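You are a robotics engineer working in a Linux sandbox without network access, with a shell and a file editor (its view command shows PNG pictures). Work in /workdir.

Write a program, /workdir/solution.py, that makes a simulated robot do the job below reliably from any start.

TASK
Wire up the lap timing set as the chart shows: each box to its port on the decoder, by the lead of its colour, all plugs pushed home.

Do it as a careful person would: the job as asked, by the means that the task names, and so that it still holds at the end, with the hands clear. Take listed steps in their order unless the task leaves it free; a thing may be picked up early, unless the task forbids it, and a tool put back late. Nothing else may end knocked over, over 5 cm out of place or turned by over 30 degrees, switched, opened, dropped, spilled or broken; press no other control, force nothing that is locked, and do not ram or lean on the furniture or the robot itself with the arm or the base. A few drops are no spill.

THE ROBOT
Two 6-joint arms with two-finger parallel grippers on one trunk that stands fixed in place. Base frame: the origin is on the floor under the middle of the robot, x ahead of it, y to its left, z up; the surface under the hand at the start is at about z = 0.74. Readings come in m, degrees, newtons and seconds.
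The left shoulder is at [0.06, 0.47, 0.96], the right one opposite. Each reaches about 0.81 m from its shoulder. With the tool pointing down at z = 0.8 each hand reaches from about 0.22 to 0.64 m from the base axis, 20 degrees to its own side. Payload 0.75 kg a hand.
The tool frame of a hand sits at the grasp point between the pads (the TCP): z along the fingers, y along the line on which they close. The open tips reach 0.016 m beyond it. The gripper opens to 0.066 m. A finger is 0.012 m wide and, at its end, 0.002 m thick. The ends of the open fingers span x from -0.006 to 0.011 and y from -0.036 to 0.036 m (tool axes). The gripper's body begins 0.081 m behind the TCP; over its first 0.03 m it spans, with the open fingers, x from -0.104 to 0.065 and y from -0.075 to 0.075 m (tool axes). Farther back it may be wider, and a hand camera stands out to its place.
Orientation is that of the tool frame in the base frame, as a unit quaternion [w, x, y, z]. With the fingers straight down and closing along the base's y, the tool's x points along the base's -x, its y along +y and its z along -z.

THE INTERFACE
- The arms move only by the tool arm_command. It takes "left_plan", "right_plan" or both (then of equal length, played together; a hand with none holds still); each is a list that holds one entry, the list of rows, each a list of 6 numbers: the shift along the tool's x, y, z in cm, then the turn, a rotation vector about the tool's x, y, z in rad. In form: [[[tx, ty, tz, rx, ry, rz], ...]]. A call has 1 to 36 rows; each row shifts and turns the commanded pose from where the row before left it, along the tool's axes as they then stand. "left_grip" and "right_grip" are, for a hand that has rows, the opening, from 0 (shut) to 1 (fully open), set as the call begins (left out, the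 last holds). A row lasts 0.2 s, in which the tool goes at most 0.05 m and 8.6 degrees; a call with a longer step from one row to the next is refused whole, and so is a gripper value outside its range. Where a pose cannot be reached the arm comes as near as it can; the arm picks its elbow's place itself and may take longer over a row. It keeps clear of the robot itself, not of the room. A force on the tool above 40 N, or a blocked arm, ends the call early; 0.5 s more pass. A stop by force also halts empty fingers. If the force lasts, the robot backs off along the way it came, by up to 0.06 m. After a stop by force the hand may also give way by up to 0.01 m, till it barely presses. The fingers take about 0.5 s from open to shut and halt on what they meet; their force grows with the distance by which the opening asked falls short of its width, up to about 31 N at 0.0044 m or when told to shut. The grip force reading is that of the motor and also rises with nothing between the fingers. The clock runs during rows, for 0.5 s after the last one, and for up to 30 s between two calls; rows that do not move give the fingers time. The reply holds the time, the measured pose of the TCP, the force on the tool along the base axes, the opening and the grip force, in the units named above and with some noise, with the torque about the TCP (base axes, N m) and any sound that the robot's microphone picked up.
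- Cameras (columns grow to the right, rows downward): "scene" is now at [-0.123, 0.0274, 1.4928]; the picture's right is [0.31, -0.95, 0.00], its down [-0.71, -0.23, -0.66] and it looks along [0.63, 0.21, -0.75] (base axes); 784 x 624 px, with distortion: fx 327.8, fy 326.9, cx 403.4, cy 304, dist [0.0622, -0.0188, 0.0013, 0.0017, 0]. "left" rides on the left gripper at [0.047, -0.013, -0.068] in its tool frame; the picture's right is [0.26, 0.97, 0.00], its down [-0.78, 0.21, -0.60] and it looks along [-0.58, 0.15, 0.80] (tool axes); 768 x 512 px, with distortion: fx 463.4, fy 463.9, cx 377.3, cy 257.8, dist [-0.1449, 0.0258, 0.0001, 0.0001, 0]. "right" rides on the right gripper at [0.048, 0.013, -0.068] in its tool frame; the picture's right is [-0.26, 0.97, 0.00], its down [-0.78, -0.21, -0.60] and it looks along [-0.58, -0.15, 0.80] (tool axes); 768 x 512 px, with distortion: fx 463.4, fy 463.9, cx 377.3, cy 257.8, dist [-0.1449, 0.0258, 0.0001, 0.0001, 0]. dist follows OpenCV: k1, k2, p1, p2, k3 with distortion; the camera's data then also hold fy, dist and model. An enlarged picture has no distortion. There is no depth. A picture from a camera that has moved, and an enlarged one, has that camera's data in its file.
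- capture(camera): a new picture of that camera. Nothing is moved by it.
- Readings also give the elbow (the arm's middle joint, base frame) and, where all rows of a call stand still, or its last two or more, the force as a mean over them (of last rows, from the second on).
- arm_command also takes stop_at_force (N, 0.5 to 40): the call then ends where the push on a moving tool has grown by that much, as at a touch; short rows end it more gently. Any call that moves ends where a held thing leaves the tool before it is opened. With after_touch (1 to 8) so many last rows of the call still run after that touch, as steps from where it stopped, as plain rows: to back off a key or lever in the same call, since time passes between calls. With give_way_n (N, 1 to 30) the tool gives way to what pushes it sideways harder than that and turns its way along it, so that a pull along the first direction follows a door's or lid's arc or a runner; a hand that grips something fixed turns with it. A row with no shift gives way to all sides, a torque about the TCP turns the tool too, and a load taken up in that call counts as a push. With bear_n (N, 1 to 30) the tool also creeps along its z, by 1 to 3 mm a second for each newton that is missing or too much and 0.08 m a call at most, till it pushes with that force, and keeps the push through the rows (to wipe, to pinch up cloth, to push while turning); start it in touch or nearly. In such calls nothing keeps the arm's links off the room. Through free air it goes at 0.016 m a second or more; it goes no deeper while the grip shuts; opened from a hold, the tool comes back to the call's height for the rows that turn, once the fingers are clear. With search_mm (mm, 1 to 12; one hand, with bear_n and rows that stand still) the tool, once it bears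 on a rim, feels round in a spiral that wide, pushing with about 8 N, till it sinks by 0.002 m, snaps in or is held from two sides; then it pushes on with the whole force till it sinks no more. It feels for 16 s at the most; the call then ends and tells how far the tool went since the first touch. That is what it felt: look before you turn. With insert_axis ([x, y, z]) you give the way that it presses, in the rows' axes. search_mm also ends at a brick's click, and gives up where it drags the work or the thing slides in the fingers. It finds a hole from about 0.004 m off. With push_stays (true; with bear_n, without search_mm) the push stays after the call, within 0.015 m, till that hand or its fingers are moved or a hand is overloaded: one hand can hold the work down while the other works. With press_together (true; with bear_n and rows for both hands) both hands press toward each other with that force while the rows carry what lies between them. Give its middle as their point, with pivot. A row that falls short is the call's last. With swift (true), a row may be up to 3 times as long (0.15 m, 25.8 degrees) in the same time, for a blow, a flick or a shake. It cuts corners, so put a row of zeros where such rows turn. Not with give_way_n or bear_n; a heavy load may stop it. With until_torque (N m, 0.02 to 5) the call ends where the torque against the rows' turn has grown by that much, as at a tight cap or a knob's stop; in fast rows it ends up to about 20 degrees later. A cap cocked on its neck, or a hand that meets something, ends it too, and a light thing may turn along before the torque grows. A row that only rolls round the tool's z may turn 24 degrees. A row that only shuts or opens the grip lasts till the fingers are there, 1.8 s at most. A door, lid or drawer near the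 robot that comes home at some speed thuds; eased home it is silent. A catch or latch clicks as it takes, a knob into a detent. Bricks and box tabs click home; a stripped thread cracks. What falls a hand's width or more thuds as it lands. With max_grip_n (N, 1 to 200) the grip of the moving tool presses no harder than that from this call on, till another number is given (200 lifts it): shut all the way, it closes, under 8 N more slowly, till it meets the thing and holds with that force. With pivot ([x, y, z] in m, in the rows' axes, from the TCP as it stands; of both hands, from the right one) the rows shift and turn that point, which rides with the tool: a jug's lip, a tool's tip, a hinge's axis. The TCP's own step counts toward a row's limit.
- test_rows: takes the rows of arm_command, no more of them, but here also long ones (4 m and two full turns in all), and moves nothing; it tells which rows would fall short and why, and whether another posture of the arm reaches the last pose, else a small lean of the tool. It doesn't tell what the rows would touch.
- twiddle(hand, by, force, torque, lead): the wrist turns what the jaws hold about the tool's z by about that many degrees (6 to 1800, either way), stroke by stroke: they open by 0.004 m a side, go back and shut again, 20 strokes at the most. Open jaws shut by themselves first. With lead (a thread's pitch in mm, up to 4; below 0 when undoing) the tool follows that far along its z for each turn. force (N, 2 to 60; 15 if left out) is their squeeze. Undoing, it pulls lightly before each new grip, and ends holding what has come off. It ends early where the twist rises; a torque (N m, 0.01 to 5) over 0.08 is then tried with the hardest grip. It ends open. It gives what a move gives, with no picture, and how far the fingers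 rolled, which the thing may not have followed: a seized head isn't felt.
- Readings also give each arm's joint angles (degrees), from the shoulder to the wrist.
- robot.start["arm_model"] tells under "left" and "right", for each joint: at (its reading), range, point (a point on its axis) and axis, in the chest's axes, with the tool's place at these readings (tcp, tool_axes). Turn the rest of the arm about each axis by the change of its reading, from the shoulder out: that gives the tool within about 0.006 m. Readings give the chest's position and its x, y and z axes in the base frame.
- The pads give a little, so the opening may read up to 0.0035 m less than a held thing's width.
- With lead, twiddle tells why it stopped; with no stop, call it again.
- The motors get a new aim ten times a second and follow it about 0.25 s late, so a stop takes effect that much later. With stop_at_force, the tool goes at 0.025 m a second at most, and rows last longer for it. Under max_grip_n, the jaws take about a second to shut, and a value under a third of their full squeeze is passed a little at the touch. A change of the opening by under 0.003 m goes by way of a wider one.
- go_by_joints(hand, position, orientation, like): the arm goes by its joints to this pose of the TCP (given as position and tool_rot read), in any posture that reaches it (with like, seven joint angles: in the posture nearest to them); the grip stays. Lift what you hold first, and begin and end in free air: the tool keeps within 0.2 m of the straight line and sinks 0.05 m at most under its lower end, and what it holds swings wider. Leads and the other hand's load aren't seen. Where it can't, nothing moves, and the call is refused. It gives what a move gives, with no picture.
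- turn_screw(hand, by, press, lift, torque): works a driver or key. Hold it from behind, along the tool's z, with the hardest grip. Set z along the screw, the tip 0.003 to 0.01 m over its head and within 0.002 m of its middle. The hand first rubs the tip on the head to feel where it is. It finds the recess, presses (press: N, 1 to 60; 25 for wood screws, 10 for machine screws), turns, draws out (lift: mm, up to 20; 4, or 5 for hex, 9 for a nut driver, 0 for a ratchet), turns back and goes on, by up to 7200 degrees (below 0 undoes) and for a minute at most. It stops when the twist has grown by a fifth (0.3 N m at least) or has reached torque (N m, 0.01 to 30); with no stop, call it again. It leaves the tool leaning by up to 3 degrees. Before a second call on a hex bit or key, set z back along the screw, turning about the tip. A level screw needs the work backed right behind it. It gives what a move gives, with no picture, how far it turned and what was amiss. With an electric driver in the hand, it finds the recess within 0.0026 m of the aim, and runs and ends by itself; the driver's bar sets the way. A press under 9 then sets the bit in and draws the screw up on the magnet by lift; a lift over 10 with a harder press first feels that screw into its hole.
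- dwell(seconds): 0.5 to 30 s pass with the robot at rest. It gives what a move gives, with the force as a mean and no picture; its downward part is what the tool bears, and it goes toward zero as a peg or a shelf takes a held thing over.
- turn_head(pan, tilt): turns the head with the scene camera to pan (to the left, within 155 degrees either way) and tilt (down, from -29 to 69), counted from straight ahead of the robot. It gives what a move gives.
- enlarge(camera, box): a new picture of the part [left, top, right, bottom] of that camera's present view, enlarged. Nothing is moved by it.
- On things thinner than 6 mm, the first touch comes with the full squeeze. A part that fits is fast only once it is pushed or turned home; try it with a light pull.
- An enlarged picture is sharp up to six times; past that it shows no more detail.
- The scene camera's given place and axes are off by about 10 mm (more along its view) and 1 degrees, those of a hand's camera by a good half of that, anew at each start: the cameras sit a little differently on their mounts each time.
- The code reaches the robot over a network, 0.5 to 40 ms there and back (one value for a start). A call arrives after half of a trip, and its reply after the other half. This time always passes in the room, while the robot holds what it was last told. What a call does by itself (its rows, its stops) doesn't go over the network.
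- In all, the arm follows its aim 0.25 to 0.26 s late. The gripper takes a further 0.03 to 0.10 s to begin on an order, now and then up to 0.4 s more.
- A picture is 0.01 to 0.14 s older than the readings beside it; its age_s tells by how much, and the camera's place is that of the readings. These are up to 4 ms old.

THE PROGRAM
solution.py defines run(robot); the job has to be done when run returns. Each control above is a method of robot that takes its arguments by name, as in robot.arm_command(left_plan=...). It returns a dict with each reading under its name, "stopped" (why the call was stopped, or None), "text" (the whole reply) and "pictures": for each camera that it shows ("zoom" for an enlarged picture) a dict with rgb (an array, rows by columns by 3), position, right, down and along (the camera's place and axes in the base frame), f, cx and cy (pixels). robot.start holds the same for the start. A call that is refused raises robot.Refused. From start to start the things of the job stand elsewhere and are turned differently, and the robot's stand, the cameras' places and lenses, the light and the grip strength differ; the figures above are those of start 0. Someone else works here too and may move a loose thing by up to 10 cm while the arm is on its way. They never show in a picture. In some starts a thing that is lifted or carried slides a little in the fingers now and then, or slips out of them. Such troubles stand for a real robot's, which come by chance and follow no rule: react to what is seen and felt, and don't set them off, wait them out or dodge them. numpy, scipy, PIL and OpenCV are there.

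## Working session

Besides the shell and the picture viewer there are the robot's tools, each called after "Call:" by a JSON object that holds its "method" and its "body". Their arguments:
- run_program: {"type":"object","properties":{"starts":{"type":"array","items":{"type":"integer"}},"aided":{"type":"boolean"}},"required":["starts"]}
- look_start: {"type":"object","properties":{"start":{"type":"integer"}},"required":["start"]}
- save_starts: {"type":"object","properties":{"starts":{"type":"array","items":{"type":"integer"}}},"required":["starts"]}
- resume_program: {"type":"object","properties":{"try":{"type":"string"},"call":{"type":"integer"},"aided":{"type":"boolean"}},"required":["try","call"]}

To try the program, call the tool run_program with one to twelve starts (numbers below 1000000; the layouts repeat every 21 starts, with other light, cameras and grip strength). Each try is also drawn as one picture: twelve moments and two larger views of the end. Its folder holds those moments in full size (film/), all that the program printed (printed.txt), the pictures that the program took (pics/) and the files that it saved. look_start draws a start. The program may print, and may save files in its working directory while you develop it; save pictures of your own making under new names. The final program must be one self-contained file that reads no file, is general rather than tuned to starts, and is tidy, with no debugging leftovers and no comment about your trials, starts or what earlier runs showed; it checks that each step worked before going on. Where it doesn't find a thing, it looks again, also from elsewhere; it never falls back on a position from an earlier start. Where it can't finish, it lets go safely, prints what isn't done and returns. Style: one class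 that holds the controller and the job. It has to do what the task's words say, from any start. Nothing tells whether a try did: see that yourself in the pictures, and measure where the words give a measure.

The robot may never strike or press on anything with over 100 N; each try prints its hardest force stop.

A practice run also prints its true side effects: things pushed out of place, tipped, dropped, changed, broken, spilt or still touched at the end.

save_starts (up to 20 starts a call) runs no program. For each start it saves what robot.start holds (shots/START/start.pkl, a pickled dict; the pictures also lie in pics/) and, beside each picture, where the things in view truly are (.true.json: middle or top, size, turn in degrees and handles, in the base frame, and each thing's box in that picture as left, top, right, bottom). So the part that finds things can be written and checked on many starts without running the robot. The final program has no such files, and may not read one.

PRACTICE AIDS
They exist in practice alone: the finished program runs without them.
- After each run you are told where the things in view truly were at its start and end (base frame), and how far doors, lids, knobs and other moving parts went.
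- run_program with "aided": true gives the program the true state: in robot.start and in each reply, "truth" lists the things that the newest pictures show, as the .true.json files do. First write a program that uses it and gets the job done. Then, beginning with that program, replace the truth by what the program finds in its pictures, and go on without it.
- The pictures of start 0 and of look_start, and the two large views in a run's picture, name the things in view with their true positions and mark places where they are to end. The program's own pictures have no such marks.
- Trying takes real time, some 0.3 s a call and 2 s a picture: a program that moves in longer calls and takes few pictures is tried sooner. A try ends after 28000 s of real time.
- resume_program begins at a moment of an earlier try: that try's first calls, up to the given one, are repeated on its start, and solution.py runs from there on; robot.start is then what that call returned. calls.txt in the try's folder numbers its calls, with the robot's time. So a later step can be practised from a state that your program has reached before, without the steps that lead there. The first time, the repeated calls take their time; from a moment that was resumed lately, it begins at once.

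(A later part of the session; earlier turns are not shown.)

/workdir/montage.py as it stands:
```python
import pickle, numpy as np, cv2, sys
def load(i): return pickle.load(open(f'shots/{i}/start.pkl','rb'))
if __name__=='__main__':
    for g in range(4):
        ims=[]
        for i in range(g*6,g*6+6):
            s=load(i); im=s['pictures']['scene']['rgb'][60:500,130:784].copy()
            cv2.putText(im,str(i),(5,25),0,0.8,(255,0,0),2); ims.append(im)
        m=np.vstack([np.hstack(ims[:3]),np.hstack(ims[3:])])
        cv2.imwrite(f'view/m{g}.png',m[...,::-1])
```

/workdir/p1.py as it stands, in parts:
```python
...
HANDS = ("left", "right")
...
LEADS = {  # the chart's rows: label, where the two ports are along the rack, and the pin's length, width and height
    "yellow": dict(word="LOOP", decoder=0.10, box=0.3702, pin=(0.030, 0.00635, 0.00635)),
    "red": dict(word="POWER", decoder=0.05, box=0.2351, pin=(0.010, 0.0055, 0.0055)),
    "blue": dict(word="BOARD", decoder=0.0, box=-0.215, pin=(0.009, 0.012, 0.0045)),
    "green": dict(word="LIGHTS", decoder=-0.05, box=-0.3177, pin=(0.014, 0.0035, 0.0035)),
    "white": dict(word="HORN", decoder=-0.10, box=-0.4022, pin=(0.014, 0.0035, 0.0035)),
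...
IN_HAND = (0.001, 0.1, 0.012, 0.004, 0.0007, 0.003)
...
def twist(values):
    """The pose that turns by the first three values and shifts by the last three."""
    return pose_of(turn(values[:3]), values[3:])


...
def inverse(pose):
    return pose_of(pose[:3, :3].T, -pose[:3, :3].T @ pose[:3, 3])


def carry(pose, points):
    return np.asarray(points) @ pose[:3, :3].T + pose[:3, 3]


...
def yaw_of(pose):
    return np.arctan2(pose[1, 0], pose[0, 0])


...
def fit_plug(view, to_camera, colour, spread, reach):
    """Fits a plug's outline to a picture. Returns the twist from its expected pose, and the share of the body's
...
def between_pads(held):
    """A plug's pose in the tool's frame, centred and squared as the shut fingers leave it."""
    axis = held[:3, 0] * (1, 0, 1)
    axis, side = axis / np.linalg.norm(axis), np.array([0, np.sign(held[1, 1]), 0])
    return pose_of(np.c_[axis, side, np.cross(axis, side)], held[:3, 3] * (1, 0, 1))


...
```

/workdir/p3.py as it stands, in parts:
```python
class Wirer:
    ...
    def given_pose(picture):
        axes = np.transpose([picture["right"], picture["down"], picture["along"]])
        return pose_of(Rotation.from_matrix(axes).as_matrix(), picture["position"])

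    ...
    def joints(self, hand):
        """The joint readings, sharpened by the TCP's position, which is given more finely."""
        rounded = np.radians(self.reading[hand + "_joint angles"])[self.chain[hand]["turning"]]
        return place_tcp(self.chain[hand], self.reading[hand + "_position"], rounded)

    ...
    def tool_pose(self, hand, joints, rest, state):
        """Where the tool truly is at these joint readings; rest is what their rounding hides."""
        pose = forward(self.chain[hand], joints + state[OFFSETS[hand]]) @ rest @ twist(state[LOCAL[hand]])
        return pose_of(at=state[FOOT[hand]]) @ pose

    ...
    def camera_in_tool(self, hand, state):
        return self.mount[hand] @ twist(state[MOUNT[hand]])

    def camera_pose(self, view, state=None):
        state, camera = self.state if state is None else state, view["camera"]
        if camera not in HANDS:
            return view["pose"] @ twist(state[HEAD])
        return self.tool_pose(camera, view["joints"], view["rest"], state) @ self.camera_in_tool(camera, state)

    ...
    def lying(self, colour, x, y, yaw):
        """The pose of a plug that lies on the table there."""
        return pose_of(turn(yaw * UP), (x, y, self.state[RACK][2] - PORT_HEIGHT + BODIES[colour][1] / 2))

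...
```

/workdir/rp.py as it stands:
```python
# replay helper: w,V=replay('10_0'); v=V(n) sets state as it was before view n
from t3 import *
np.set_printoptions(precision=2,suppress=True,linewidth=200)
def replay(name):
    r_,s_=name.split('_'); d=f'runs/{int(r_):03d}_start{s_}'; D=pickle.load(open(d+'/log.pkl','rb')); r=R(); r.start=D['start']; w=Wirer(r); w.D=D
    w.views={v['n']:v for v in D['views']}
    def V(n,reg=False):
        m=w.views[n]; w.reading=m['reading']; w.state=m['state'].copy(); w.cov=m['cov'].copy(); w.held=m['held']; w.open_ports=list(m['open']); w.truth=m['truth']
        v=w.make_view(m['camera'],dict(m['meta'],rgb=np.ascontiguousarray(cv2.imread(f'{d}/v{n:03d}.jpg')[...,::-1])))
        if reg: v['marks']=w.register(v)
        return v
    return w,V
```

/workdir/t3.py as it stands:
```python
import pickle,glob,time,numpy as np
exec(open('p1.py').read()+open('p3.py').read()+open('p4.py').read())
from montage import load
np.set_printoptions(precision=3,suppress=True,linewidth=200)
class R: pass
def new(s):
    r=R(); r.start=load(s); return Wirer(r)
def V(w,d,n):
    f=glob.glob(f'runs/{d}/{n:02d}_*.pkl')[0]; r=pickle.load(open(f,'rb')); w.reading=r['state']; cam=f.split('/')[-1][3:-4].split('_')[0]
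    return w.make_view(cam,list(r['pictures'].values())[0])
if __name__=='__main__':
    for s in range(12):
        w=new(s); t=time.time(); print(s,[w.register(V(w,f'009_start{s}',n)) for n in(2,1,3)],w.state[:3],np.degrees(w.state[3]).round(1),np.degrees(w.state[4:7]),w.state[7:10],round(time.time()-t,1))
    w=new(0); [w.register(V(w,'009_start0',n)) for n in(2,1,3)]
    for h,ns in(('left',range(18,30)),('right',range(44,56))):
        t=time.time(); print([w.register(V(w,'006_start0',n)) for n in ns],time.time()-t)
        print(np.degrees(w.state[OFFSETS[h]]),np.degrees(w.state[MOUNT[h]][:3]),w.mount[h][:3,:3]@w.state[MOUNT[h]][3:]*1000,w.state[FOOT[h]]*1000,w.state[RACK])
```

```bash
cd /workdir; cat > k6.py <<'E'
from rp import *
import t3
for name,true in(('10_0',(.530,.0495,.785)),('10_1',(.530,-.050,.785))):
    w,V=replay(name); prev=None; L=w.D['log']
    for h in HANDS: w.mount[h]=inverse(w.chain[h]['tool'])@w.given_pose(w.D['start']['pictures'][h])
    for n,m in w.views.items():
        if m['held'] is None: prev=None; continue
        v=V(n,True); h=v['camera']; T=w.camera_pose(v)@inverse(w.camera_in_tool(h,w.state))
        c,t=min(((t['name'].split()[0],t) for t in w.truth if t['name'].endswith('plug')),key=lambda a:np.linalg.norm(a[1]['centre']-(T@w.held)[:3,3]))
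        if prev is None:
            g=[l for l in L[:n] if l['kw'].get(h+'_grip')==0][-1]; r=w.reading; w.reading=g['rep']; G=w.tool_pose(h,w.joints(h),v['rest'],w.state); w.reading=r
            P=G@w.held; lev=inverse(G)@w.lying(c,*P[:2,3],yaw_of(P)); prev=(between_pads(lev),0)
        elif prev[1]>0: continue
        else: prev=(prev[0],1)
        def err(H):
            P=T@H; return '%5.1f %5.1f'%(np.degrees(np.arcsin(P[2,0]))-(90-t['tilt']),(carry(P,((LEADS[c]['pin'][0]-.01)/2,0,0))[2]-w.state[2]-t['centre'][2]+.785)*1000)
        C=inverse(w.camera_in_tool(h,w.state)); out=[err(prev[0])]
        for sp in(IN_HAND,(.001,.03,.012,.004,.0007,.001)):
            sh,share=fit_plug(v,C@prev[0],c,sp,45); out.append(err(prev[0]@twist(sh)))
        print(name,n,h[0],c,'tilt',t['tilt'],' | '.join(out))
E
python3 k6.py
```

```text
10_0 50 l yellow tilt 89  -1.8  -0.7 |  -3.0  -0.6 |  -2.9  -0.5
10_0 52 l yellow tilt 91   2.2   0.0 |   1.6   0.3 |   1.6   0.3
10_0 72 r green tilt 89  -1.9  -0.4 |   0.2  -0.5 |   0.9  -0.4
10_0 74 r green tilt 86  -7.9  -0.3 |  -5.4  -0.6 |  -5.8  -0.4
10_0 96 r blue tilt 93   3.4  -0.7 |   6.6  -1.8 |   6.4  -1.8
10_0 98 r blue tilt 90  -3.2  -0.5 |   1.3  -1.8 |   0.9  -1.8
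10_0 117 r green tilt 90   0.1   0.4 |  -2.0  -2.5 |   1.4  -0.8
10_0 137 l yellow tilt 92   2.4  -1.0 |   2.9  -0.1 |   2.9  -0.1
10_0 139 l yellow tilt 93   3.1  -0.4 |   4.9   0.7 |   4.7   0.6
10_0 160 l red tilt 92   2.5  -0.8 |   2.6   0.6 |   2.7   0.5
10_0 162 l red tilt 91   0.7  -0.9 |  -0.6   0.3 |   0.4   0.1
10_0 181 l red tilt 90  -0.7  -0.1 |  -3.4  -0.2 |  -3.2  -0.2
10_0 183 l red tilt 93   5.5  -0.4 |   5.7  -0.1 |   5.4  -0.1
10_0 202 l red tilt 90   0.2   0.4 |  -2.4  -0.2 |  -2.2  -0.3
10_0 204 l red tilt 93   5.8   0.6 |   4.9   0.2 |   5.0   0.1
10_0 224 l red tilt 90   0.2  -0.4 |   0.1   0.2 |  -0.0   0.2
10_0 226 l red tilt 89  -1.3   0.1 |  -0.5   0.6 |  -0.6   0.6
10_0 248 r white tilt 90  -0.6  -1.4 |   1.8  -1.8 |  -0.4  -2.5
10_0 250 r white tilt 86  -8.8  -0.5 |  -9.0  -2.1 |  -8.9  -2.0
10_1 51 r blue tilt 89  -1.4   0.2 |  -2.4  -3.2 |  -1.4  -1.9
10_1 53 r blue tilt 90   0.7   0.3 |   3.3  -1.5 |   2.5  -1.4
10_1 71 l yellow tilt 90  -0.3  -0.2 |  -1.0  -0.8 |  -1.2  -0.5
10_1 73 l yellow tilt 89  -1.8   0.6 |  -2.1   0.1 |  -2.2   0.1
10_1 117 l yellow tilt 90   0.2   0.6 |   0.1  -0.1 |  -0.2   0.1
10_1 119 l yellow tilt 91   1.6  -0.4 |   3.1  -0.6 |   2.6  -0.9
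10_1 137 r green tilt 90  -0.4  -0.5 |   3.1  -2.0 |   2.7  -2.1
10_1 139 r green tilt 86  -8.0  -0.3 |  -5.7  -2.6 |  -6.0  -2.5
10_1 160 r blue tilt 90  -0.5   0.1 |   1.0  -2.0 |   0.8  -2.1
10_1 162 r blue tilt 88  -4.0  -0.1 |  -2.2  -1.8 |  -2.1  -1.8
10_1 182 l yellow tilt 90  -0.3   0.9 |  -0.5  -0.5 |  -0.6  -0.3
10_1 184 l yellow tilt 90  -0.3   0.8 |  -1.0  -0.6 |  -0.7  -1.0
10_1 205 r blue tilt 91   0.6  -0.5 |   2.8  -1.4 |   2.8  -1.4
10_1 207 r blue tilt 89  -3.2  -0.2 |  -2.9  -1.4 |  -3.2  -1.4
10_1 230 l red tilt 91   0.8   0.3 |  -0.0  -0.5 |  -1.6  -0.4
10_1 232 l red tilt 91   0.3   1.0 |  -1.2   0.2 |  -1.5   0.5
10_1 271 l red tilt 89  -1.5   0.0 |  -3.2  -1.2 |  -2.0  -0.7
10_1 273 l red tilt 91   1.8  -0.5 |   1.9  -0.7 |   1.9  -0.7
10_1 292 r green tilt 90  -0.3   0.2 |   1.7  -0.1 |   1.5  -0.0
10_1 294 r green tilt 86  -8.5  -0.1 |  -3.7  -0.4 |  -5.1  -0.8
10_1 314 l red tilt 90  -0.2   0.1 |  -3.0  -0.1 |  -2.6  -0.2
10_1 316 l red tilt 93   6.0  -0.6 |   6.0  -0.6 |   6.5  -0.6
10_1 355 r white tilt 90  -0.3   0.4 |   0.8  -0.9 |   0.5  -1.1
10_1 357 r white tilt 90  -0.1   0.1 |  -0.3  -2.1 |   0.7  -1.7
10_1 390 r white tilt 89  -1.8   0.5 |   1.2  -0.6 |   0.3  -1.1
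10_1 392 r white tilt 87  -6.6  -0.1 |  -6.5  -2.7 |  -6.0  -2.5
10_1 411 r white tilt 90  -0.1   0.7 |  -0.2  -0.3 |   0.1  -0.1
10_1 413 r white tilt 89  -1.9   0.8 |  -1.1   0.0 |  -1.2   0.0
10_1 433 l yellow tilt 83  -6.3  -1.0 |  -6.9  -0.5 |  -5.5  -2.2
10_1 435 l yellow tilt 83  -6.4  -2.2 |  -5.1  -3.5 |  -5.3  -3.4
10_1 474 l red tilt 91   1.5   0.2 |   0.0  -1.3 |   0.3  -1.3
10_1 476 l red tilt 94   7.6   0.0 |   9.6  -0.7 |   9.6  -0.7
10_1 495 r white tilt 80 -10.6  -1.2 | -15.0  -8.4 | -12.3  -7.4
10_1 497 r white tilt 86   2.1  -1.5 |   8.7  -3.9 |  -1.2  -3.5
10_1 515 r red tilt 85  -5.3  -0.8 |  -4.0  -3.6 | -11.4  -0.6
10_1 517 r red tilt 86  -4.2  -1.1 |  -8.1  -0.8 |  -7.6  -1.0
10_1 537 r white tilt 79 -12.1  -2.5 | -18.6  -6.5 | -11.8  -4.3
10_1 555 l yellow tilt 89  -0.8   0.6 |  -1.9  -0.8 |  -2.2  -0.4
10_1 557 l yellow tilt 91   2.5   0.5 |   1.6  -0.7 |   1.3  -0.6
10_1 577 r white tilt 81  -9.8  -1.3 | -17.8  -6.8 | -16.1  -6.4
10_1 579 r white tilt 88   3.9  -1.2 |   0.6  -3.3 |   1.2  -3.2
10_1 607 r white tilt 81  -9.1  -2.1 | -15.4  -9.2 | -11.4  -8.1
10_1 609 r white tilt 86   0.9  -1.3 |   6.9  -3.9 |  -0.9  -3.2
```

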